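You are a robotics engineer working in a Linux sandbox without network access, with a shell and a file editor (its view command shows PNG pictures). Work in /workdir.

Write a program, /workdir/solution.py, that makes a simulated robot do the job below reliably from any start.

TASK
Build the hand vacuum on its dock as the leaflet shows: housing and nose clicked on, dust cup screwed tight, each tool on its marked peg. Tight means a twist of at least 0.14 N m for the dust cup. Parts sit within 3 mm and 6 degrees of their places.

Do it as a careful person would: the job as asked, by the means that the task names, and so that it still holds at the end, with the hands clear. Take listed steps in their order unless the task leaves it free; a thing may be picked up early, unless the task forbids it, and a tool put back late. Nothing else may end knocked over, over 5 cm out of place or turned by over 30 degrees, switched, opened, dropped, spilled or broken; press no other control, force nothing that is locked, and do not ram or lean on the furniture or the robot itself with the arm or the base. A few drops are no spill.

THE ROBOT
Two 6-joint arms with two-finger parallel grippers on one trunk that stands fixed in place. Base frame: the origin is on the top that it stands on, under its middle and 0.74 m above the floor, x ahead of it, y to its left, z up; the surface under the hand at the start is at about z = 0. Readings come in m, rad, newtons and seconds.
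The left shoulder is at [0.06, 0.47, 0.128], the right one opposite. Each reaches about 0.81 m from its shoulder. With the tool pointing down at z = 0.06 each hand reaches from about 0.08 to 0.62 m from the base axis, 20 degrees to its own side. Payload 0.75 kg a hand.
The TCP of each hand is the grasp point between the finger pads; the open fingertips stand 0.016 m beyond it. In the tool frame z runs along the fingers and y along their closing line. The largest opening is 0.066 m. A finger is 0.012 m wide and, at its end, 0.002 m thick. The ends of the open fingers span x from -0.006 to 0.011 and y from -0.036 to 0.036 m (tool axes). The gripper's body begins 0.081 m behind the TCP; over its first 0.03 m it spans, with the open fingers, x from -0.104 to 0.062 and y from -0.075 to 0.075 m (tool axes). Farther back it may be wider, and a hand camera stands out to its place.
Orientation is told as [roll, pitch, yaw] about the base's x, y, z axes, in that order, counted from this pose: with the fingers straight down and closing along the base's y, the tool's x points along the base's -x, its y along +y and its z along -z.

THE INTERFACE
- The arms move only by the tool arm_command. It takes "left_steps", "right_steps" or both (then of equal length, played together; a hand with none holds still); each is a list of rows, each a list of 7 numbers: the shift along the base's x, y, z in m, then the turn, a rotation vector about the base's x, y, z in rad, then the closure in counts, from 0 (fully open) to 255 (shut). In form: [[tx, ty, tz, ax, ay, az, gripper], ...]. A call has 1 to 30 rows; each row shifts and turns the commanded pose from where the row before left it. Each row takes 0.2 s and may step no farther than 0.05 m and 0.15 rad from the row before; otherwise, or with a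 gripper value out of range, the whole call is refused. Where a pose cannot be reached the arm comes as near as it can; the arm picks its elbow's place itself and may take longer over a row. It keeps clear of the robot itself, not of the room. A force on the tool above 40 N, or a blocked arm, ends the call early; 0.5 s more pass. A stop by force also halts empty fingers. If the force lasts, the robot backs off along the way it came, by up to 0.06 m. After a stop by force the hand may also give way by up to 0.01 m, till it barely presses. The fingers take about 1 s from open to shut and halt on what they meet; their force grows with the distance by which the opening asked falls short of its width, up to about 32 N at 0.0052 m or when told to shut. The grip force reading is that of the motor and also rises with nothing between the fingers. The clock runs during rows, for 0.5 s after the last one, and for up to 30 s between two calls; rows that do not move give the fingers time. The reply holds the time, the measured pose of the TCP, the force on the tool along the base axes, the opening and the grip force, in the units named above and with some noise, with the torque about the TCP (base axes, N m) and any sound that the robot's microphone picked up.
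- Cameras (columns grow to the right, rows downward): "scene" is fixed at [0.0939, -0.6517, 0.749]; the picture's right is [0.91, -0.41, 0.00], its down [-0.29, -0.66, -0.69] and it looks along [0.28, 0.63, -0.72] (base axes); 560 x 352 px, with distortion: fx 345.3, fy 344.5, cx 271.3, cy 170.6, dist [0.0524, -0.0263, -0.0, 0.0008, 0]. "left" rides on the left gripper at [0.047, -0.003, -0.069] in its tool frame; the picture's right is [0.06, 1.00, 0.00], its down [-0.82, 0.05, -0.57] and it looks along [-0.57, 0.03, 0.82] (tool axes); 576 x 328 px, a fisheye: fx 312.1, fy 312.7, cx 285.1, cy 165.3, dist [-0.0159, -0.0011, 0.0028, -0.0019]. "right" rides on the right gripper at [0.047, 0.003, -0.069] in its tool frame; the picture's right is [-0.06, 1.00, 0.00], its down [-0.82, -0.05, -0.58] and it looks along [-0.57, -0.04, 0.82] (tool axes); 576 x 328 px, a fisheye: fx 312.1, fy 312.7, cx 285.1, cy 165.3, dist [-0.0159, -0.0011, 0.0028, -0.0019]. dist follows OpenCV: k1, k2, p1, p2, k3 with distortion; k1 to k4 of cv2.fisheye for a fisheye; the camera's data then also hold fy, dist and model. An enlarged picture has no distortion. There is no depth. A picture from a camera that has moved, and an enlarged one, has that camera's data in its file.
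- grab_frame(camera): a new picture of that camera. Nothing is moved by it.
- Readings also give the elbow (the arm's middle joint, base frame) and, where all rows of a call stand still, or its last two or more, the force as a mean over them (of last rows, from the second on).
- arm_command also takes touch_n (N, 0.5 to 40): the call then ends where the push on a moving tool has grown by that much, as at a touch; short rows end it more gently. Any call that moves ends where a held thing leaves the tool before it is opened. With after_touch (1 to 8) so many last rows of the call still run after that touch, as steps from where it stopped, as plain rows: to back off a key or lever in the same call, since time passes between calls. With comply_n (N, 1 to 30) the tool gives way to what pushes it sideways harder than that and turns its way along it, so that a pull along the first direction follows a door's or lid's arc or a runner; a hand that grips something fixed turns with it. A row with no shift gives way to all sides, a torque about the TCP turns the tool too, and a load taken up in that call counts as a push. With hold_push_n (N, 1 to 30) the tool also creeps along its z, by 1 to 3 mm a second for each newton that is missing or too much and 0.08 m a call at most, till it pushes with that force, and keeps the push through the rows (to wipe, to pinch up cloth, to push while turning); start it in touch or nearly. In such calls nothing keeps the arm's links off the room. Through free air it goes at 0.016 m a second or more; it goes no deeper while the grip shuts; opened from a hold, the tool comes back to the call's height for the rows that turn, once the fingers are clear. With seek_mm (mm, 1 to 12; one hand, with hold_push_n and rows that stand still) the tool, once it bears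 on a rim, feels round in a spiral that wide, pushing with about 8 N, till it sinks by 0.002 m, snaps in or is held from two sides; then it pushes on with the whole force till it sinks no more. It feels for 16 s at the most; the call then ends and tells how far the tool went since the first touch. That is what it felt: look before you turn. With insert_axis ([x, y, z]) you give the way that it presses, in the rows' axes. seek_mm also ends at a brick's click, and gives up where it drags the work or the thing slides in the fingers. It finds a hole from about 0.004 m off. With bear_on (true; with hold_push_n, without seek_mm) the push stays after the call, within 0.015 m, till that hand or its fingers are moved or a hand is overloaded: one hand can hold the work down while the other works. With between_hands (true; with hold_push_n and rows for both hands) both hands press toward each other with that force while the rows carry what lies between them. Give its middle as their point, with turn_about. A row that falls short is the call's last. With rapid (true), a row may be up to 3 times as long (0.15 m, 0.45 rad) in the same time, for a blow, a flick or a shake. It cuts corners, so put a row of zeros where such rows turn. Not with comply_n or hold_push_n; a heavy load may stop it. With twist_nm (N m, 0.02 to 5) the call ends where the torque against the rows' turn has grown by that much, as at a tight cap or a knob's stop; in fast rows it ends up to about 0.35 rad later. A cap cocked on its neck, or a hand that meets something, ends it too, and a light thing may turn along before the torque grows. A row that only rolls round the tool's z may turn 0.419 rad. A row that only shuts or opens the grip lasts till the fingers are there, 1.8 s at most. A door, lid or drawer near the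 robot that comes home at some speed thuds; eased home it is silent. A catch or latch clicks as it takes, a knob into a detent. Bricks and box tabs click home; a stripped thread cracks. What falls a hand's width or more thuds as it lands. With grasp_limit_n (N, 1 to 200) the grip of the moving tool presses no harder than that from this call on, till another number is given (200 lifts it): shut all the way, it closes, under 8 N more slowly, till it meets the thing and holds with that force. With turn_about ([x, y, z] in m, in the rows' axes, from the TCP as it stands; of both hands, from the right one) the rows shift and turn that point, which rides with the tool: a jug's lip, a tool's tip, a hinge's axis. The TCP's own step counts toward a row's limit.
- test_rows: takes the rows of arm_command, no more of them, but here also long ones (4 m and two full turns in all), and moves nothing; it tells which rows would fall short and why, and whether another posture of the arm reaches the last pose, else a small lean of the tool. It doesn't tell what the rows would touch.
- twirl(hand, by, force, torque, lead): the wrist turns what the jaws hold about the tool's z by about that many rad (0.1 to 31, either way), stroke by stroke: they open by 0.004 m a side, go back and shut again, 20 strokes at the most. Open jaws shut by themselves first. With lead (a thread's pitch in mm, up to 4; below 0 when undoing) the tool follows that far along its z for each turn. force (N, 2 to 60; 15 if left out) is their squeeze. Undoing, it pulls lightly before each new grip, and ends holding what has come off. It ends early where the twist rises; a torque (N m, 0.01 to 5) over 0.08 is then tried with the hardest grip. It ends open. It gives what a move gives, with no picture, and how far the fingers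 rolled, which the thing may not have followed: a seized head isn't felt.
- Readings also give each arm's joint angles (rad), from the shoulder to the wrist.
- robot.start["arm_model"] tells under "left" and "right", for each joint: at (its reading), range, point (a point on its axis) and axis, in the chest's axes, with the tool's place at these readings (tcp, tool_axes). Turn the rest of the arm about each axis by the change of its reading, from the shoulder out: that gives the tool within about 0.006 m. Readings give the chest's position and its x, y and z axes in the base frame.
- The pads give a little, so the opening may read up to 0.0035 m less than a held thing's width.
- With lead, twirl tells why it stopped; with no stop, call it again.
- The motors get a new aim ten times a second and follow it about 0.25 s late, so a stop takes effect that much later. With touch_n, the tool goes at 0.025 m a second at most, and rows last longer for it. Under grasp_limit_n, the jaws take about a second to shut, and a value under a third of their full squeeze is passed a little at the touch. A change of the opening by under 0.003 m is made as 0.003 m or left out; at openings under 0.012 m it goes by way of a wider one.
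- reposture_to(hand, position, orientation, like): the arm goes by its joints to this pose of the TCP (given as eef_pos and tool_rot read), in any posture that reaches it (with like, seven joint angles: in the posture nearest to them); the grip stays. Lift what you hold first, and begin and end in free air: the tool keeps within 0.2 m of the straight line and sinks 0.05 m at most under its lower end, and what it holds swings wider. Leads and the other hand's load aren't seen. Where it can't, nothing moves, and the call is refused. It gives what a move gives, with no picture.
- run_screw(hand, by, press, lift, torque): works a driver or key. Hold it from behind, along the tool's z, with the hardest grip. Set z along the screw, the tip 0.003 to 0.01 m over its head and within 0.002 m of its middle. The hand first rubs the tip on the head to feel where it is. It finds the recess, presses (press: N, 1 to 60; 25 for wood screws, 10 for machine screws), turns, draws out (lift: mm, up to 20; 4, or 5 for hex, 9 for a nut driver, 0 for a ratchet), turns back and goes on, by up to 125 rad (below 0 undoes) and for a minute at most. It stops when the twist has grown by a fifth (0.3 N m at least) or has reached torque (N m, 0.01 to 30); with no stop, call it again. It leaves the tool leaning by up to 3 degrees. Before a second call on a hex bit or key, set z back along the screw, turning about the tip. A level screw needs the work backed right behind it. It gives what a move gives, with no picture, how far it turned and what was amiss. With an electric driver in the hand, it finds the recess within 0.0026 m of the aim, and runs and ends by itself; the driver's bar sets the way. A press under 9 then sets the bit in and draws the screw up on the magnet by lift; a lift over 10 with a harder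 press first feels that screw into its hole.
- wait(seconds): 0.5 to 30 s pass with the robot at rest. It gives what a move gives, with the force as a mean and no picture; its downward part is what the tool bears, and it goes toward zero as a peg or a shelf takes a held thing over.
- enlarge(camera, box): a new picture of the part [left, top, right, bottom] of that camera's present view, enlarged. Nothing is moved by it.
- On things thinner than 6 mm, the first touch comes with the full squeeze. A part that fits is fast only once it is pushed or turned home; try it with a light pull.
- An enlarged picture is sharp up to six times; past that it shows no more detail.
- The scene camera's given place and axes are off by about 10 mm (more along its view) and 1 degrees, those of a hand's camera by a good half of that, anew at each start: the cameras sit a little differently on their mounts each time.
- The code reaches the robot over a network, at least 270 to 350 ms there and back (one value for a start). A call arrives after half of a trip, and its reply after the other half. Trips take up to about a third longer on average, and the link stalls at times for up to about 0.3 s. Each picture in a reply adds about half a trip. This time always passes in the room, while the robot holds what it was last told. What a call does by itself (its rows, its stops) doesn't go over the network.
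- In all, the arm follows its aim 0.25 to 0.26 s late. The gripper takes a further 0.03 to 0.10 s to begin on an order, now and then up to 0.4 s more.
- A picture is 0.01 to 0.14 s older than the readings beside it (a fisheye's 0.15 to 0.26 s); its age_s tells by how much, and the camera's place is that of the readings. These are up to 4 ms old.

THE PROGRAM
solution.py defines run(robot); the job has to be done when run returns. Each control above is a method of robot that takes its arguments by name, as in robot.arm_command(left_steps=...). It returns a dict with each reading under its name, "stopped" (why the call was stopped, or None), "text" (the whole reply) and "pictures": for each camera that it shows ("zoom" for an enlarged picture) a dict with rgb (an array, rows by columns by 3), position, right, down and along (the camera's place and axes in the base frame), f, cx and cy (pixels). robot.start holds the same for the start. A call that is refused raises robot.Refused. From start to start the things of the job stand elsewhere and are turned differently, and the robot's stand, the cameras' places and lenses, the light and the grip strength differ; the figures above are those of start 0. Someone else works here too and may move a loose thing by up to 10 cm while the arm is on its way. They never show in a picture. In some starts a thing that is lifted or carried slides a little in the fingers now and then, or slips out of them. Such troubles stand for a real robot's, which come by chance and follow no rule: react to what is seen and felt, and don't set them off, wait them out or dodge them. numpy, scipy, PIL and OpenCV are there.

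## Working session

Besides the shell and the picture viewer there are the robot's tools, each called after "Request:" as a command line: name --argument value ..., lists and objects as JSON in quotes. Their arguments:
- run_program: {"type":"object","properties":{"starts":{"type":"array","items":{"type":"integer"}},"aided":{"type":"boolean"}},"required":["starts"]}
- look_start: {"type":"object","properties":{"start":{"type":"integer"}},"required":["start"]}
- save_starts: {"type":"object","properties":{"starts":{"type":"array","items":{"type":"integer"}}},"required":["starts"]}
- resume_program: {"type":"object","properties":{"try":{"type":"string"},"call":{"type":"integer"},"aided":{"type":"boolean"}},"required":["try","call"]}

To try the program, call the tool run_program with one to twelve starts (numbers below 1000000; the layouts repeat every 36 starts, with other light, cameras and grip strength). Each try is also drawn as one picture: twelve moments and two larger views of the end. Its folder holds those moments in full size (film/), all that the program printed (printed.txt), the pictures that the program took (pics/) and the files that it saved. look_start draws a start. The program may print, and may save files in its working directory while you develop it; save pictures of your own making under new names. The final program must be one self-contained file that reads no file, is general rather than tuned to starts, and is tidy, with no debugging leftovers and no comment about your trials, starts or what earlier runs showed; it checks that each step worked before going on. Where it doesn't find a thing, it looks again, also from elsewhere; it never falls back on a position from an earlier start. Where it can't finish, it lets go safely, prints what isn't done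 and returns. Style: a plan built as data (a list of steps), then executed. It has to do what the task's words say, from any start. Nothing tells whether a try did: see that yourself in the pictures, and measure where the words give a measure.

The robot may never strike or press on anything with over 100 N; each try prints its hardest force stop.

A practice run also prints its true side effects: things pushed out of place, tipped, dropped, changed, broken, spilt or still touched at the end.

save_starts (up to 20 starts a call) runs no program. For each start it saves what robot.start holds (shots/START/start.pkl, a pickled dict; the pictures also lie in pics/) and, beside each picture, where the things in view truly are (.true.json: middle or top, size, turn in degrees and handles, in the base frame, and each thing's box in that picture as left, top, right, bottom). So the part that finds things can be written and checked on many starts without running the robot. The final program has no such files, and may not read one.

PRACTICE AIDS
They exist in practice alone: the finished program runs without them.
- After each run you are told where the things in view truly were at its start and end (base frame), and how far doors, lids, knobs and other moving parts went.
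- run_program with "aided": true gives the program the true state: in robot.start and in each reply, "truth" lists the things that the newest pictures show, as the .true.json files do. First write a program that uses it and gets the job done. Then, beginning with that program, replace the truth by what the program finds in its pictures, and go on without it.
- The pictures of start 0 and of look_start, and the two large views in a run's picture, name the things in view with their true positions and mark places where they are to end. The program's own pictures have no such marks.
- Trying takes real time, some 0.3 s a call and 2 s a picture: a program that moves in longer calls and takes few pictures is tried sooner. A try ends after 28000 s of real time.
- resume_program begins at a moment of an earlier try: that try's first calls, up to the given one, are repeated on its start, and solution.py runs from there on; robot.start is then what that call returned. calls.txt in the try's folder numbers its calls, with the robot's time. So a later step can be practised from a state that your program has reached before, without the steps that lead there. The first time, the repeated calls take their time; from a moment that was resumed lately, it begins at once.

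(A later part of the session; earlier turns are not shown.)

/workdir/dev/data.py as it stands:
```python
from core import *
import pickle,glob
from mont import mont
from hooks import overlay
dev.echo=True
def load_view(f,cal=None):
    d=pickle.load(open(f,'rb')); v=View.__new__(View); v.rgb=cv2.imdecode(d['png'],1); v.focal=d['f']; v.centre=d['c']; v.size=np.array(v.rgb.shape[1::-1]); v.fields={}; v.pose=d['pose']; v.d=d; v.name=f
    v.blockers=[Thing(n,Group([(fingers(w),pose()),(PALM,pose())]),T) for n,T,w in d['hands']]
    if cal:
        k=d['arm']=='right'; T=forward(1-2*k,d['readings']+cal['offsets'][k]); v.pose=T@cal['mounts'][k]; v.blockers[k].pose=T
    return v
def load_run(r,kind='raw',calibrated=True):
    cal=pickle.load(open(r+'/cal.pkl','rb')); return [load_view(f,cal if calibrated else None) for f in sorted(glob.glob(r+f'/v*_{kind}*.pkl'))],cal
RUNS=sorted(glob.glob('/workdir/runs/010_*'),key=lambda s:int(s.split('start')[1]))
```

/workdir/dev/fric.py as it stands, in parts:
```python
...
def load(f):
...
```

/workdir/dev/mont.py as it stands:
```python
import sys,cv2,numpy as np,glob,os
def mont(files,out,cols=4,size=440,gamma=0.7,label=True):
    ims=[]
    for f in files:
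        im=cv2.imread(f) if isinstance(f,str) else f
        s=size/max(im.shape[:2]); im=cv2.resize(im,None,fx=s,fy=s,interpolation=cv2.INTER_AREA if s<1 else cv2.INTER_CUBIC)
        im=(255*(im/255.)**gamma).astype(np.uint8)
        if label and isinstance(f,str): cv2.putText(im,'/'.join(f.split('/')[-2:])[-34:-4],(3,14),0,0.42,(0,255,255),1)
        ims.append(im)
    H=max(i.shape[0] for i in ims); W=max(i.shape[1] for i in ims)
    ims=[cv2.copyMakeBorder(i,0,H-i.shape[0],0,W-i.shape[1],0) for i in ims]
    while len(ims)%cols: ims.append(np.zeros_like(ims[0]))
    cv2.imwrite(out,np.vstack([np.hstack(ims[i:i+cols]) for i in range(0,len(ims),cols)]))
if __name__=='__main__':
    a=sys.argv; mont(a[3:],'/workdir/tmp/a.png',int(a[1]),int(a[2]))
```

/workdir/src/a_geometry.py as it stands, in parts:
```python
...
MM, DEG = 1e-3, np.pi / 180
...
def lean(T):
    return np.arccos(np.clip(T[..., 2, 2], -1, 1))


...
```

```bash
cd /workdir && grep -v "kept\| spot \|^.\{16\}dock \(left\|right\)\|calib" runs/011_start13/log.txt | cut -c1-220
```

```text
   6     8    1 fingers left [0.71 0.71 0.71]
   9    12    1 fingers right [0.72 0.72 0.72]
  22    30    2 dock guesses [136.2 136.3  53.1]
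  54   100    8 board [ 0.332 -0.03   0.   ] -0.27180968487875995 147.11678
  54   100    9 leaflet [ 0.61  -0.078  0.   ] -0.8608837564277653 132.77031
  54   100   39 survey check ['fan motor off 613 mm 87 deg', 'mesh shroud off 83 mm 11 deg']
  54   100   39 ===== battery handle
  54   100   39 checkpoint battery_handle call 54
  58   139   41 look battery handle [(71, 0.79, 0), (66, 0.75, 1), (47, 0.64, 180), (45, 0.62, 178), (24, 0.3, 91), (23, 0.29, 92), (23, 0.29, 92), (22, 0.28, 92)]
  58   139   41   fit [[0.48 0.51]] [0.19   0.1495 0.0479] 0.1
  58   139   41 plan 0.02 left direct
  61   147   42 take battery handle left tilt 30 score 0.47 share 0.69 [-0.7 -0.7  0.6 -0.1 -0.  -0. ]
  63   152   42      settle [ 0.3 -0.5  0.7  0.1 -0.1 -0.1]
  64   153   42   shut 0.0493 for 0.05 23.6
  66   155   42   in hand [0.54 0.54] moved [-1.1 -0.4 -0.9 -0.1  0.2  0.1] width 0.0493
  66   155   42   over 0.07
  71   166   43   in hand [0.51 0.51] moved [ 0.1 -0.  -0.   0.  -0.  -0. ] width 0.0493
  71   166   44   compare [0.51 0.56] [[0.51, 0.46], [0.57, 0.56]] base moved [-0.8  0.8  0.5] lean 0.2
  71   166   44    error [-0.1  1.6 22.5  0.4 -0.1 -0.5] entry at 18
  71   166   44      settle [ 0.1 -1.6 -0.5 -0.4  0.1  0.5]
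  72   169   44      settle [-0.  -1.5  0.4 -0.4 -0.   0.2]
  73   171   44      settle [ 1.1  0.6 -0.5  0.2 -0.4  0. ]
  76   172   44   in hand [0.51 0.52] moved [-0.  -0.  -0.   0.   0.1 -0. ] width 0.0493
  76   172   45   compare [0.51 0.58] [[0.52, 0.48], [0.54, 0.58]] base moved [ 0.2 -0.3  0.7] lean 0.2
  76   172   45    error [-0.7 -1.5 22.3 -0.3  0.2  0. ] entry at 18
  77   176   45      settle [ 0.4  0.6  0.6  0.2 -0.4 -0.6]
  78   178   45      settle [ 1.  -0.   2.4 -0.1 -0.2 -0.3]
  79   179   45      settle [ 0.1 -0.1  0.9 -0.3 -0.1 -0.3]
  81   179   46   in hand [0.52 0.51] moved [ 0. -0. -0.  0.  0. -0.] width 0.0493
  81   179   47   compare [0.48 0.56] [[0.51, 0.45], [0.54, 0.56]] base moved [-0.2 -0.  -0.2] lean 0.4
  81   179   47    error [ 0.1  0.2 19.3  0.3  0.2  0.3] entry at 18
  82   183   47     sink 19.2 gain 2.2 off [  0.3  -0.1 -17.1  -0.    0.2   0.1] [-0.4   0.3  -1.1   0.    0.04 -0.02]
  83   184   47     sink 17.1 gain 3.8 off [ -0.2  -0.2 -13.3   0.    0.2  -0.2] [ 0.1  -0.6  -0.3   0.03  0.    0.01]
  84   186   47     sink 13.3 gain 6.7 off [ 0.4 -0.5 -6.6  0.   0.1 -0.1] [ 0.5  -0.7  -0.7   0.05  0.   -0.01]
  85   188   47     sink 6.6 gain 4.9 off [ 0.2 -0.2 -1.7  0.1  0.2 -0.1] [ 1.2  -1.   -0.9   0.05 -0.01 -0.01]
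  86   189   47     sink 1.7 gain 1.1 off [ 0.1 -0.4 -0.6 -0.   0.2 -0. ] [-1.4   1.2  -1.4  -0.09 -0.01  0.  ]
  87   191   47     press 4.0 off [-0.2 -0.4  0.3 -0.2  0.   0.2] [-2.21  3.18  4.31  0.13  0.12  0.01]
  88   192   47   short -0.3
  90   192   47   in hand [0.52 0.51] moved [ 0.   0.  -0.  -0.   0.1  0. ] width 0.0493
  90   192   48   compare [0.54 0.55] [[0.51, 0.54], [0.56, 0.55]] base moved [-0.1  0.1  0. ] lean 0.2
  90   192   48    error [  0.6  -0.1   0.1   0.1  -0.2 130. ]
  93   197   49   inspect [0.56 0.57] [  0.8  -0.1  -0.1   0.1   0.3 130. ]
  93   197   49 ===== fan motor
  93   197   49 checkpoint fan_motor call 93
  97   206   49 look fan motor [(-4, -0.1, 87), (-4, -0.1, 87), (-4, -0.12, 87), (-6, -0.14, 87), (-6, -0.16, 87), (-7, -0.21, 180), (-7, -0.2, 87), (-8, -0.21, 87)]
  97   206   49 Traceback (most recent call last):
  File "solution.py", line 1718, in run
    job.do(step)
    ~~~~~~^^^^^^
  File "solution.py", line 1701, in do
    thing = self.look_at(step.part)
  File "solution.py", line 1520, in look_at
    raise Trouble(f'the {name} is not where it was')
<run_path>.Trouble: the fan motor is not where it was
```

```bash
cd /workdir && grep -v "kept\| spot \|^.\{16\}dock \(left\|right\)\|calib" runs/011_start4/log.txt | cut -c1-200 | head -150
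```

```text
   6     8    1 fingers left [0.74 0.74 0.74]
   9    11    1 fingers right [0.69 0.69 0.69]
  22    29    2 dock guesses [131.4 131.4  52.6]
  54    96    8 board [0.332 0.018 0.   ] -0.27180968487875995 126.16519
  54    96    8 leaflet [0.61  0.026 0.   ] 0.43044187821388263 136.71675
  54    96   28 survey check []
  54    96   28 ===== battery handle
  54    96   28 checkpoint battery_handle call 54
  58   125   29 look battery handle [(72, 0.81, 0), (68, 0.77, 1), (51, 0.7, 180), (48, 0.66, 178), (28, 0.35, 90), (28, 0.35, 91), (26, 0.33, 90), (24, 0.3, 93)]
  58   125   30   fit [[0.47 0.51]] [0.2098 0.1107 0.0476] 0.1
  58   125   30 plan 0.02 left direct
  61   133   30 take battery handle left tilt 30 score 0.46 share 0.72 [-0.2  0.  -0.  -0.1 -0.1  0. ]
  63   138   30      settle [ 1.2 -0.9  1.2 -0.2 -0.2 -0.1]
  64   139   30   shut 0.0488 for 0.05 33.4
  66   141   31   in hand [0.54 0.54] moved [-2.1  0.4 -1.6 -0.4 -0.1  0.2] width 0.0488
  66   141   31   over 0.19
  71   150   31   in hand [0.54 0.54] moved [ 0.2  0.1 -0.  -0.   0.1  0. ] width 0.0484
  71   150   32   compare [0.47 0.54] [[0.54, 0.43], [0.55, 0.54]] base moved [-0.1  0.4  0.9] lean 0.2
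  71   150   32    error [-0.2  0.5 23.9  0.4  0.1 -0.2] entry at 18
  71   150   32      settle [ 0.2 -0.5 -1.9 -0.4 -0.1  0.2]
  72   154   32      settle [-0.1 -0.3 -1.5 -0.3 -0.   0.1]
  73   155   32      settle [-0.1 -0.6  4.8 -0.1  0.  -0.1]
  76   156   33   in hand [0.55 0.55] moved [ 0. -0. -0.  0.  0. -0.] width 0.0484
  76   156   33   compare [0.45 0.55] [[0.55, 0.4], [0.54, 0.54]] base moved [ 0.1  0.5 -0.6] lean 0.3
  76   156   34    error [ 0.2 -1.3 19.9 -0.1 -0.   0.1] entry at 18
  76   156   34      settle [-0.2  1.3  0.1  0.1  0.  -0.1]
  77   160   34      settle [ 3.  -0.3  2.8 -0.3 -0.4  0.1]
  78   161   34      settle [ 0.6 -0.8  2.3 -0.3 -0.   0. ]
  81   163   34   in hand [0.55 0.55] moved [ 0.  0. -0. -0.  0.  0.] width 0.0484
  81   163   35   compare [0.47 0.55] [[0.54, 0.43], [0.53, 0.54]] base moved [-0.4 -0.4  1.2] lean 0.3
  81   163   35    error [ 0.4  0.2 19.8  0.  -0.2 -0. ] entry at 18
  82   166   35     sink 19.8 gain 4.3 off [  0.4  -1.2 -15.6  -0.1   0.1   0.1] [ 0.8  -0.3  -0.2   0.08  0.02  0.04]
  83   168   35     sink 15.6 gain 2.6 off [  0.1  -0.6 -13.    0.2   0.2  -0. ] [-2.2  -0.6  -1.2  -0.12 -0.02  0.02]
  84   169   35     sink 13.0 gain 5.2 off [ 0.  -0.7 -7.8 -0.   0.1 -0.1] [-0.4  -1.4  -0.3   0.01  0.04  0.03]
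  85   171   35     sink 7.8 gain 5.3 off [ 0.1 -0.6 -2.5  0.1  0.1 -0.1] [ 0.6  -1.6  -0.8   0.03  0.04  0.04]
  86   172   35     sink 2.5 gain 0.8 off [-0.1 -0.3 -1.7  0.   0.1  0. ] [-2.9   2.7  -2.    0.04  0.05  0.  ]
  87   174   35     sink 1.7 gain 0.6 off [-0.1 -0.3 -1.1  0.   0.1  0. ] [-3.7   3.2  -1.7  -0.03  0.02  0.02]
  88   175   35     press 4.0 off [-0.2 -0.1  0.6 -0.1  0.   0. ] [-1.26  0.82  3.17  0.15  0.19 -0.02]
  89   176   35   short -0.6
  91   176   35   in hand [0.54 0.54] moved [ 0.  -0.  -0.1  0.   0.1 -0. ] width 0.0484
  91   176   36   compare [0.48 0.55] [[0.53, 0.47], [0.53, 0.54]] base moved [-0.4 -0.1 -0.7] lean 0.2
  91   176   36    error [   0.4    0.3    0.1   -0.1    0.2 -140.2]
  94   181   37   inspect [0.55 0.54] [   0.9    1.    -0.2    0.    -0.3 -140.1]
  94   181   37 ===== fan motor
  94   181   37 checkpoint fan_motor call 94
  98   190   37 look fan motor [(30, 0.78, 1), (30, 0.77, 2), (3, 0.11, 78), (3, 0.1, 65), (3, 0.08, 86), (3, 0.08, 85), (1, 0.05, 171), (0, 0.03, 174)]
  98   190   38   fit [[0.54 0.52]] [0.2567 0.3722 0.0308] 0.3
  98   190   38 plan 0.22 left direct
 101   197   38 take fan motor left tilt 30 score 0.55 share 0.73 [ 0.1 -0.3  0.1 -0.1  0.1 -0. ]
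 103   201   38      settle [ 1.1 -0.6  2.   0.  -0.5 -0. ]
 104   203   38      settle [ 0.5 -0.2  1.   0.   0.1 -0. ]
 105   204   38   shut 0.0398 for 0.041 32.7
 107   206   38   in hand [0.54 0.55] moved [ 0.2  0.3 -1.4  0.2 -0.1 -0.1] width 0.0398
 107   206   38   over 0.4
 112   216   39   in hand [0.5 0.5] moved [ 0.2 -0.  -0.1  0.   0.1 -0. ] width 0.0398
 112   216   39   compare [0.46 0.44] [[0.5, 0.46], [0.44, 0.42]] base moved [-0.9 -0.4  0.9] lean 0.2
 112   216   39    error [ 0.1  1.6 30.5  0.2  0.  -0.1] entry at 24.5
 113   219   39      settle [-0.  -2.1  1.4 -0.3 -0.1 -0.1]
 114   220   39      settle [ 2.6  0.5  0.2  0.2 -0.5  0.2]
 115   221   39      settle [ 1.5  1.9  0.7  0.2 -0.4  0.3]
 118   223   39   in hand [0.49 0.49] moved [-0.1 -0.   0.2  0.1 -0.2 -0. ] width 0.0398
 118   223   40   compare [0.5  0.44] [[0.5, 0.49], [0.48, 0.43]] base moved [ 0.2  0.1 -0.5] lean 0.3
 118   223   40    error [ 0.7  1.  22.3  0.4 -0.3 -0.2] entry at 24.5
 118   223   40      settle [-0.7 -1.   4.2 -0.4  0.3  0.2]
 119   226   40      settle [-1.3 -0.3  2.2 -0.4  0.8  0.3]
 120   227   40      settle [ 0.2  0.8 -1.   0.3 -0.1  0.1]
 123   228   40   in hand [0.52 0.52] moved [ 0.1 -0.  -0.1  0.1  0.1 -0. ] width 0.0398
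 123   228   41   compare [0.47 0.44] [[0.52, 0.46], [0.32, 0.43]] base moved [-0.7 -0.  -0.2] lean 0.9
 123   228   41    error [-0.3  0.  28.2 -0.   0.4 -0.2] entry at 24.5
 123   228   41      settle [ 0.3 -0.  -1.7  0.  -0.4  0.2]
 124   231   41      settle [ 0.9 -1.8  2.1 -0.4 -0.3  0.2]
 125   233   41      settle [-0.7  0.1 -1.   0.1 -0.   0.1]
 128   234   41   in hand [0.52 0.52] moved [ 0.  0. -0.  0.  0. -0.] width 0.0398
 128   234   41   compare [0.49 0.45] [[0.52, 0.47], [0.29, 0.45]] base moved [ 0.2 -0.4 -0.1] lean 1.1
 128   234   41    error [-1.2 -0.5 26.2 -0.4  0.3 -0.1] entry at 24.5
 128   234   41      settle [ 1.2  0.5  0.3  0.4 -0.3  0.1]
 129   237   41      settle [ 1.3 -0.2 -0.6  0.3 -0.3  0.2]
 130   239   41      settle [-0.5  0.5 -3.1  0.4  0.2  0.2]
 133   240   42   in hand [0.51 0.51] moved [ 0.  -0.  -0.1  0.   0.1 -0. ] width 0.0398
 133   240   42   compare [0.48 0.44] [[0.5, 0.47], [0.29, 0.43]] base moved [-0.4 -0.6  1.1] lean 1.1
 133   240   42    error [-0.1 -0.6 28.6 -0.4 -0.2 -0.3] entry at 24.5
 134   243   42      settle [ 0.5  0.2 -0.7  0.2  0.   0.3]
 135   244   42      settle [-1.2 -0.9  3.1 -0.   0.2 -0.2]
 136   246   42      settle [-0.  -0.8  2.  -0.3  0.1 -0.1]
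 139   249   42     sink 22.0 gain 3.5 off [  0.3   0.2 -18.5  -0.1  -0.1  -0.2] [ 0.8  -2.3  -0.4   0.01 -0.02  0.03]
 140   250   42     sink 18.5 gain 1.7 off [  0.5   0.1 -16.8   0.   -0.   -0.1] [ 2.1  -2.   -0.2   0.07  0.02  0.05]
 141   252   42     sink 16.8 gain 8.7 off [ 0.1 -0.  -8.1 -0.1 -0.4 -0.2] [ 0.4  -0.4   1.3   0.05  0.04  0.05]
 142   253   42     sink 8.1 gain -0.1 off [-1.1  2.  -8.2  0.8  0.1 -0.3] [-1.7  -0.1   9.7   0.11  0.14  0.01]
 143   255   42   short 8.2
 145   255   43   in hand [0.47 0.47] moved [ 0.1  0.  -0.   0.   0.6 -0. ] width 0.0398
 145   255   43   compare [0.53 0.44] [[0.47, 0.52], [0.45, 0.43]] base moved [ 0.8  0.3 -0.1] lean 0.5
 145   255   43    error [ 0.3  0.2 12.6  0.2  0.2 40.3]
 148   259   43   inspect [0.44 0.56] [ 0.3  0.5 12.7 -0.1 -0.2 40. ]
 148   259   43 ===== motor housing
 148   259   43 checkpoint motor_housing call 148
 152   268   45 look motor housing [(49, 0.56, 90), (46, 0.54, 87), (36, 0.42, 81), (30, 0.36, 74), (30, 0.39, 89), (30, 0.4, 95), (29, 0.38, 87), (23, 0.26, 10)]
 152   268   45   fit [[0.53 0.45]] [0.4531 0.3332 0.0368] 90.0
 152   268   45 plan 0.03 left direct
 155   275   45 take motor housing left tilt 45 score 0.45 share 0.56 [-1.5  0.2 -0.1  0.3  0.2 -0. ]
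 157   279   45      settle [-0.7 -0.   0.6  0.1  0.3 -0.1]
 158   281   45   shut 0.0488 for 0.05 33.0
 160   283   46   in hand [0.45 0.45] moved [ 0.4  0.3 -1.1  0.  -0.5 -0. ] width 0.0488
 160   283   46   over 0.09
 166   297   46   in hand [0.41 0.41] moved [ 0.  0.  0. -0. -0.  0.] width 0.0488
 166   297   47   compare [0.47 0.43] [[0.41, 0.42], [0.28, 0.42]] base moved [-0.6  0.3  1. ] lean 0.8
 166   297   47    error [ 0.2 -0.3 35.8 -0.1 -0.1 -0.1] entry at 27.5
 167   300   47      settle [ 0.1 -0.  -0.9  0.1  0.   0. ]
 169   300   47   in hand [0.43 0.43] moved [-0.  0. -0. -0. -0.  0.] width 0.0488
 169   300   48   compare [0.52 0.42] [[0.43, 0.51], [0.35, 0.42]] base moved [ 0.  -0.1  0.4] lean 0.9
 169   300   48    error [-0.1  0.1 32.  -0.1 -0.  -0. ] entry at 27.5
 170   304   48      settle [-0.  -0.3 -1.3  0.1  0.1 -0. ]
 171   305   48      settle [ 0.5  0.3 -0.3  0.1  0.1  0.1]
 172   306   48      settle [0.5 0.7 0.9 0.2 0.1 0.2]
 175   308   48   in hand [0.44 0.44] moved [ 0.  0. -0. -0. -0.  0.] width 0.0488
 175   308   49   compare [0.46 0.42] [[0.43, 0.46], [0.38, 0.41]] base moved [ 0.  -0.2  0.7] lean 1.0
 175   308   49    error [-0.2 -0.1 29.3  0.4 -0.1 -0.4] entry at 27.5
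 176   311   49     sink 29.3 gain 7.4 off [ -0.2  -1.1 -21.9  -0.6   0.   -0. ] [ 2.3  -2.2   0.2   0.04  0.01 -0.02]
 177   312   49     sink 21.9 gain 5.8 off [ -0.5  -0.7 -16.1  -0.6   0.2   0.2] [ 0.4   0.1   0.    0.02  0.01 -0.02]
 178   314   49     sink 16.1 gain 8.1 off [-0.5 -0.7 -7.9 -0.6  0.3  0.2] [-0.3  -0.4   0.7   0.04  0.01  0.01]
 179   316   49     sink 7.9 gain 6.8 off [ 0.7 -0.1 -1.1 -0.5  0.3  0.3] [-0.3  -0.4   2.6  -0.01  0.02  0.  ]
 180   317   49     press 4.0 off [-0.4  0.5 -1.3  0.1  0.4  0.1] [ 0.12  1.36  9.25  0.1   0.1  -0.01]
 181   318   49     press 8.0 off [ 0.   0.3 -0.6  0.1  0.3  0.1] [ 0.16  1.07 12.27 -0.08 -0.03  0.  ]
 182   320   49     press 12.0 off [-0.3 -0.   0.1  0.1  0.3 -0. ] [ 0.62  0.15 16.41  0.    0.03 -0.02]
 183   321   49     press 16.0 off [ 0.5 -0.2  1.4  0.1  0.1 -0. ] [ 1.11  0.99 20.99  0.06  0.09 -0.04]
 184   322   49     press 20.0 off [ 0.2  0.1  3.4  0.3  0.  -0.3] [ 1.89 -0.59 22.41  0.08 -0.01  0.03]
 185   324   49     press 24.0 off [ 0.6 -1.2 15.8 -0.8 -0.5 -0.1] [ 1.56 -2.3  21.84 -0.11 -0.12  0.04]
 186   325   49     press 28.0 off [ 0.9 -2.1 24.5 -0.3 -0.7 -0.1] [-0.14  2.11 32.04 -0.07 -0.11  0.02]
 187   327   49   short -24.5
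 189   327   49   in hand [0.14 0.17] moved [ 3.7  0.   7.2 -0.4  0.3  0.4] width 0.0491
 189   327   50   compare [0.09 0.49] [[0.16, 0.08], [0.04, 0.27]] base moved [1.2 2.7 2.1] lean 1.0
 189   327   50    error [  -0.8   -2.7  -33.7    0.8   -0.4 -119.9]
 192   331   50   inspect [0.36 0.47] [  -0.1   -0.3    0.4   -0.    -0.3 -120. ]
 192   331   50 ===== foam filter
 192   331   50 checkpoint foam_filter call 192
 196   339   51 look foam filter [(35, 0.97, 0), (34, 0.94, 180), (16, 0.46, 90), (16, 0.46, 90), (16, 0.45, 90), (15, 0.43, 90), (15, 0.43, 90), (15, 0.43, 90)]
 196   339   51   fit [[0.67 0.64]] [0.3196 0.1359 0.023 ] 0.2
 196   339   51 plan 0.45 right direct
 199   344   51 take foam filter right tilt 30 score 0.13 share -0.36 [ 1.2  2.1  0.8 -1.1  0.1 -0. ]
 201   350   52      settle [-16.6   2.  -17.9  -1.3   1.3   0.7]
 202   351   52      settle [-15.7   0.8 -18.3  -1.5   1.3   0.7]
 204   357   52   shut 0.0 for 0.037 0.1
 206   360   52 Traceback (most recent call last):
  File "solution.py", line 1718, in run
    job.do(step)
    ~~~~~~^^^^^^
  File "solution.py", line 1707, in do
    self.take(thing, move.arm, move.kind, move.alike)
    ~~~~~~~~~^^^^^^^^^^^^^^^^^^^^^^^^^^^^^^^^^^^^^^^^
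  File "solution.py", line 1560, in take
    raise Trouble(f'the fingers missed the {thing.name}')
```

```bash
cd /workdir && ls runs/011_start4/*.jpg | tail -48 | xargs -n1 basename | tr '\n' ' '; python3 dev/mont.py 4 440 runs/011_start4/v0*side_fan*.jpg runs/011_start4/v0*inspect_fan*.jpg runs/011_start4/v0*side_motor*.jpg runs/011_start4/v0*inspect_motor*.jpg
```

```text
v036_side_battery_handle.jpg v037_hand_battery_handle.jpg v038_own_battery_handle.jpg v039_side_battery_handle.jpg v040_inspect_battery_handle.jpg v041_look_fan_motor.jpg v042_look_fan_motor.jpg v043_take_fan_motor.jpg v044_hand_fan_motor.jpg v045_hand_fan_motor.jpg v046_own_fan_motor.jpg v047_side_fan_motor.jpg v048_hand_fan_motor.jpg v049_own_fan_motor.jpg v050_side_fan_motor.jpg v051_hand_fan_motor.jpg v052_own_fan_motor.jpg v053_side_fan_motor.jpg v054_hand_fan_motor.jpg v055_own_fan_motor.jpg v056_side_fan_motor.jpg v057_hand_fan_motor.jpg v058_own_fan_motor.jpg v059_side_fan_motor.jpg v060_hand_fan_motor.jpg v061_own_fan_motor.jpg v062_side_fan_motor.jpg v063_inspect_fan_motor.jpg v064_look_motor_housing.jpg v065_look_motor_housing.jpg v066_take_motor_housing.jpg v067_hand_motor_housing.jpg v068_hand_motor_housing.jpg v069_own_motor_housing.jpg v070_side_motor_housing.jpg v071_hand_motor_housing.jpg v072_own_motor_housing.jpg v073_side_motor_housing.jpg v074_hand_motor_housing.jpg v075_own_motor_housing.jpg v076_side_motor_housing.jpg v077_hand_motor_housing.jpg v078_own_motor_housing.jpg v079_side_motor_housing.jpg v080_inspect_motor_housing.jpg v081_look_foam_filter.jpg v082_look_foam_filter.jpg v083_take_foam_filter.jpg 
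```

View /workdir/tmp/a.png

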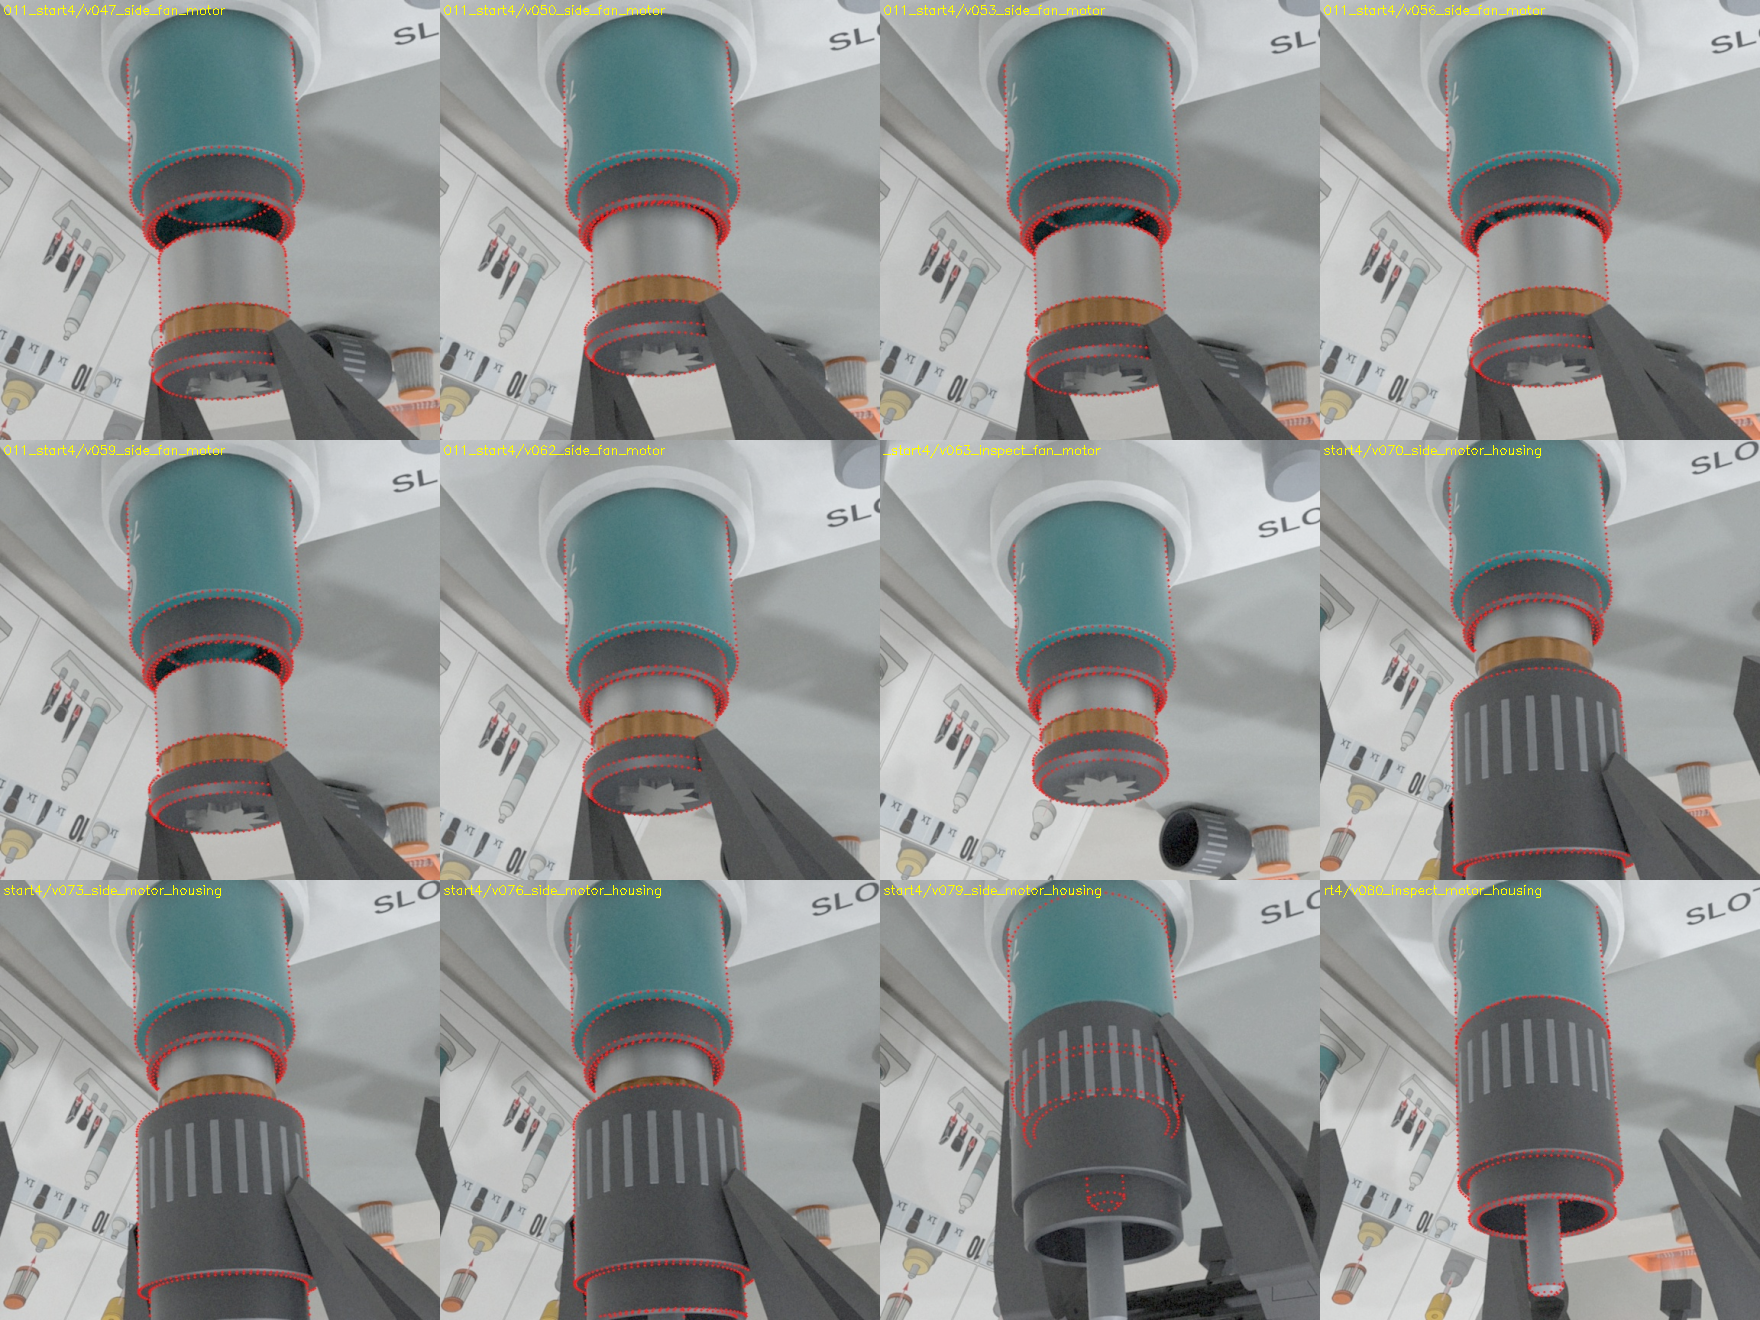

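View /workdir/runs/011_start4/film.png

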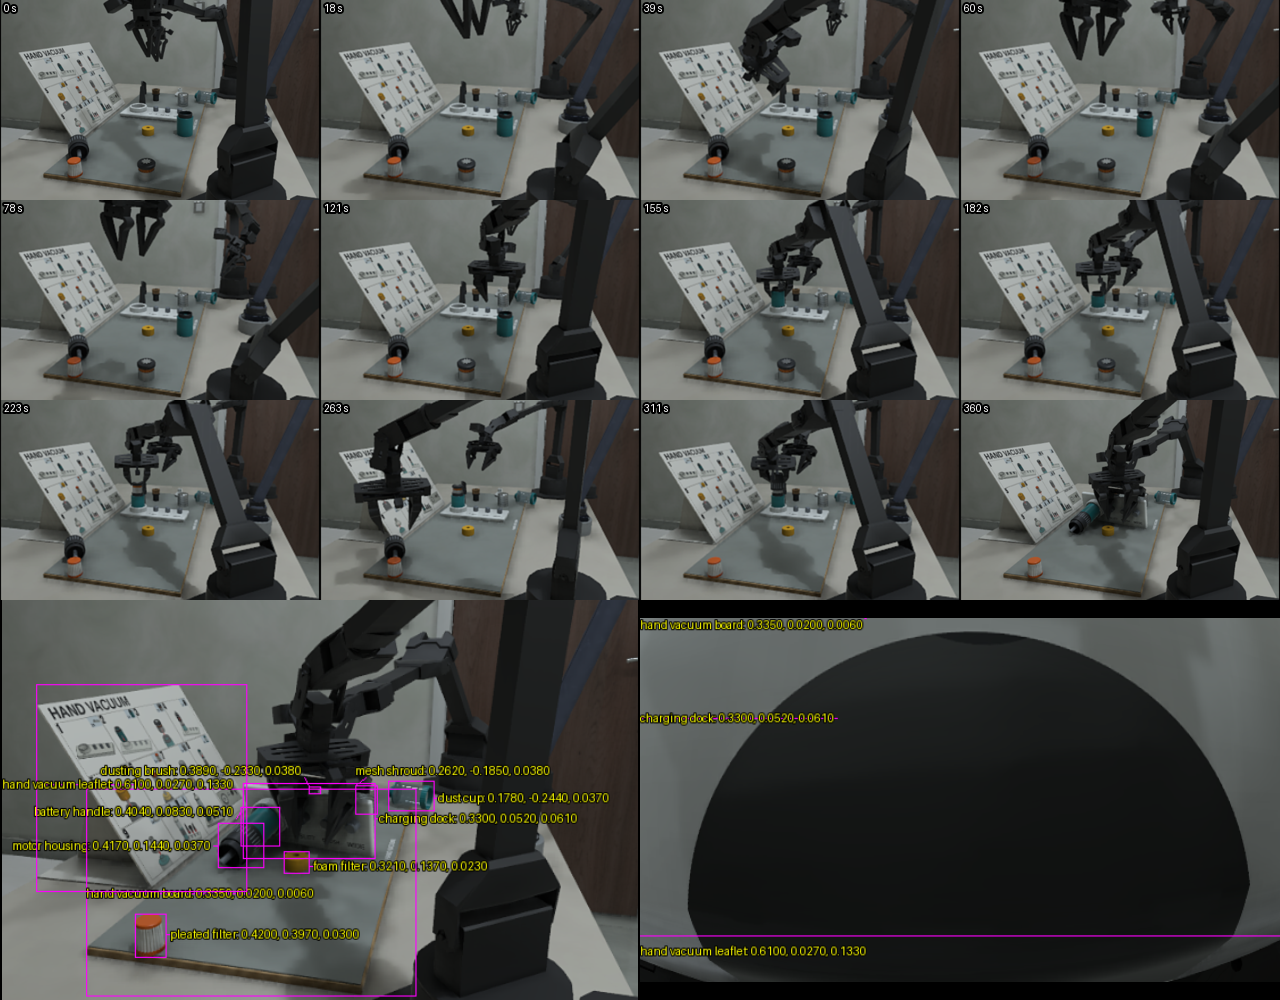

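```bash
cd /workdir && ls runs/011_start4/*.jpg | sed -n 20,36p | xargs -n1 basename | tr '\n' ' '; cat runs/011_start4/printed.txt | tail -30 | cut -c1-400; sed -n 176,192p runs/011_start4/calls.txt | cut -c1-300; cat start0/pics/000_scene.json | head -c 1500; ls start0/pics
```

```text
v020_dock.jpg v021_dock.jpg v022_dock.jpg v023_dock.jpg v024_look_battery_handle.jpg v025_look_battery_handle.jpg v026_take_battery_handle.jpg v027_hand_battery_handle.jpg v028_hand_battery_handle.jpg v029_own_battery_handle.jpg v030_side_battery_handle.jpg v031_hand_battery_handle.jpg v032_own_battery_handle.jpg v033_side_battery_handle.jpg v034_hand_battery_handle.jpg v035_own_battery_handle.jpg v036_side_battery_handle.jpg /workdir/dev/hooks.py:22: RuntimeWarning: invalid value encountered in arccos
  c=things[n].shape.corners@things[n].pose[:3,:3].T+things[n].pose[:3,3]; e=np.linalg.norm((c.min(0)+c.max(0))/2-t['centre'])*1e3; a=np.degrees(np.arccos(things[n].pose[2,2]))-(t.get('tilt') or 0)
 File "solution.py", line 1707, in do
    self.take(thing, move.arm, move.kind, move.alike)
    ~~~~~~~~~^^^^^^^^^^^^^^^^^^^^^^^^^^^^^^^^^^^^^^^^
  File "solution.py", line 1560, in take
    raise Trouble(f'the fingers missed the {thing.name}')
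<run_path>.Trouble: the fingers missed the foam filter

176 310.8 s arm_command
177 312.4 s arm_command
178 314.0 s arm_command
179 315.6 s arm_command
180 317.0 s arm_command
181 318.4 s arm_command
182 319.7 s arm_command
183 321.1 s arm_command
184 322.5 s arm_command
185 323.9 s arm_command
186 325.3 s arm_command
187 326.7 s arm_command
188 326.9 s enlarge
189 327.4 s enlarge
190 329.6 s arm_command
191 331.4 s arm_command
192 331.7 s enlarge
{"position": [0.0939, -0.6517, 0.749], "right": [0.9143, -0.4051, 0.0], "down": [-0.2916, -0.6583, -0.694], "along": [0.2811, 0.6345, -0.72], "f": 345.3, "cx": 271.3, "cy": 170.6, "fy": 344.5, "dist": [0.0524, -0.0263, -0.0, 0.0008, 0], "model": "radial", "age_s": 0.051}000_left.json
000_left.png
000_right.json
000_right.png
000_scene.json
000_scene.png
```

```bash
cd /workdir && ls runs/011_start4/film; python3 dev/mont.py 3 576 runs/011_start4/v081*.jpg runs/011_start4/v082*.jpg runs/011_start4/v083*.jpg runs/011_start4/v024*.jpg runs/011_start4/v025*.jpg runs/011_start4/v027*.jpg
```

```text
00_0s.png
01_18s.png
02_39s.png
03_60s.png
04_78s.png
05_121s.png
06_155s.png
07_182s.png
08_223s.png
09_263s.png
10_311s.png
11_360s.png
```

View /workdir/tmp/a.png

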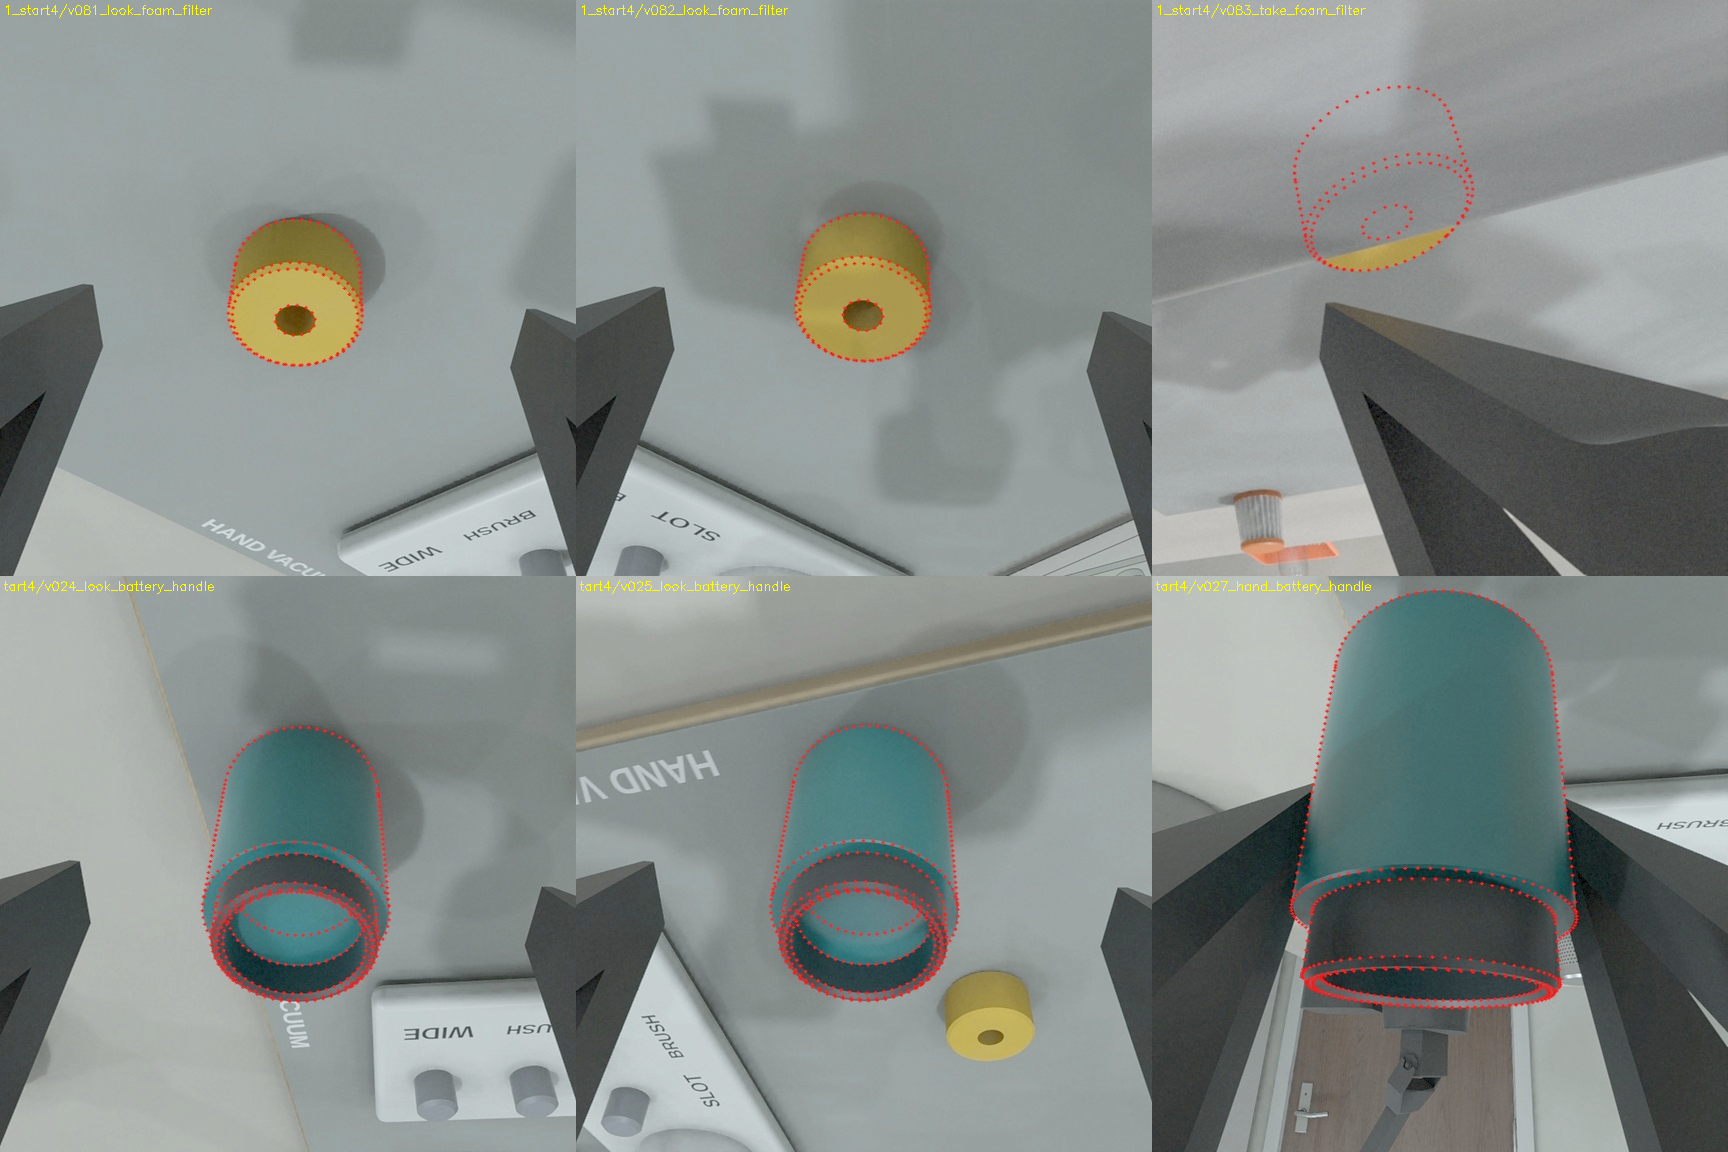

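```bash
cd /workdir && sed -n 193,207p runs/011_start4/calls.txt; cat > tmp/r.py <<'E'
import sys; sys.path.insert(0,'/workdir/dev')
from data import *
for n in ('v080_inspect_motor_housing','v082_look_foam_filter','v083_take_foam_filter'):
    d=pickle.load(open(f'runs/011_start4/{n}.pkl','rb'))
    print(n,d['arm'],d['readings'],[(h[0],h[1][:3,3],h[1][:3,2]) for h in d['hands']])
for k,T in d['world'].items(): print(k,T[:3,3],round(lean(T)/DEG))
E
python3 tmp/r.py
```

```text
193 335.1 s arm_command
194 335.4 s enlarge
195 339.2 s arm_command
196 339.5 s enlarge
197 343.1 s arm_command
198 344.4 s arm_command
199 344.7 s enlarge
200 346.9 s arm_command
201 350.1 s arm_command
202 351.4 s arm_command
203 352.8 s arm_command
204 356.6 s arm_command
205 358.2 s arm_command
206 360.0 s arm_command
v080_inspect_motor_housing right [ 0.737  0.054  1.857  0.447  0.641 -0.778] [('left', array([ 0.4024, -0.0059,  0.129 ]), array([ 0.0816, -0.6884, -0.7207])), ('right', array([ 0.3771, -0.1177,  0.1693]), array([ 0.2353,  0.5874, -0.7743]))]
v082_look_foam_filter left [ 0.908 -0.04   2.018 -0.023  0.923 -0.017] [('left', array([0.2884, 0.1808, 0.1161]), array([ 0.144 , -0.1889, -0.9714])), ('right', array([ 0.3771, -0.1177,  0.1693]), array([ 0.2353,  0.5874, -0.7743]))]
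v083_take_foam_filter right [ 1.079  0.705  1.045  0.07   0.836 -0.202] [('left', array([0.2926, 0.192 , 0.1136]), array([ 0.1415, -0.1722, -0.9748])), ('right', array([0.3577, 0.0932, 0.0935]), array([ 0.1764,  0.4868, -0.8555]))]
board [0.332 0.018 0.   ] 0
dock [ 0.3421 -0.0383  0.0115] 0
leaflet [0.61  0.026 0.   ] 0
battery handle [ 0.4078 -0.0407  0.0274] 0
motor housing [ 0.4077 -0.0406  0.0858] 0
dust cup [ 0.1346 -0.2346  0.038 ] 90
wide nozzle [ 0.4705 -0.336   0.0124] 3
foam filter [0.3209 0.1377 0.0127] 1
slot nozzle [ 0.4215 -0.1395  0.0123] 0
nose cone [ 0.2975 -0.333   0.0116] 2
dusting brush [ 0.386  -0.235   0.0149] 0
fan motor [ 0.4081 -0.0398  0.0857] 0
pleated filter [0.4145 0.3964 0.0133] 5
mesh shroud [ 0.26  -0.184  0.012] 0
```

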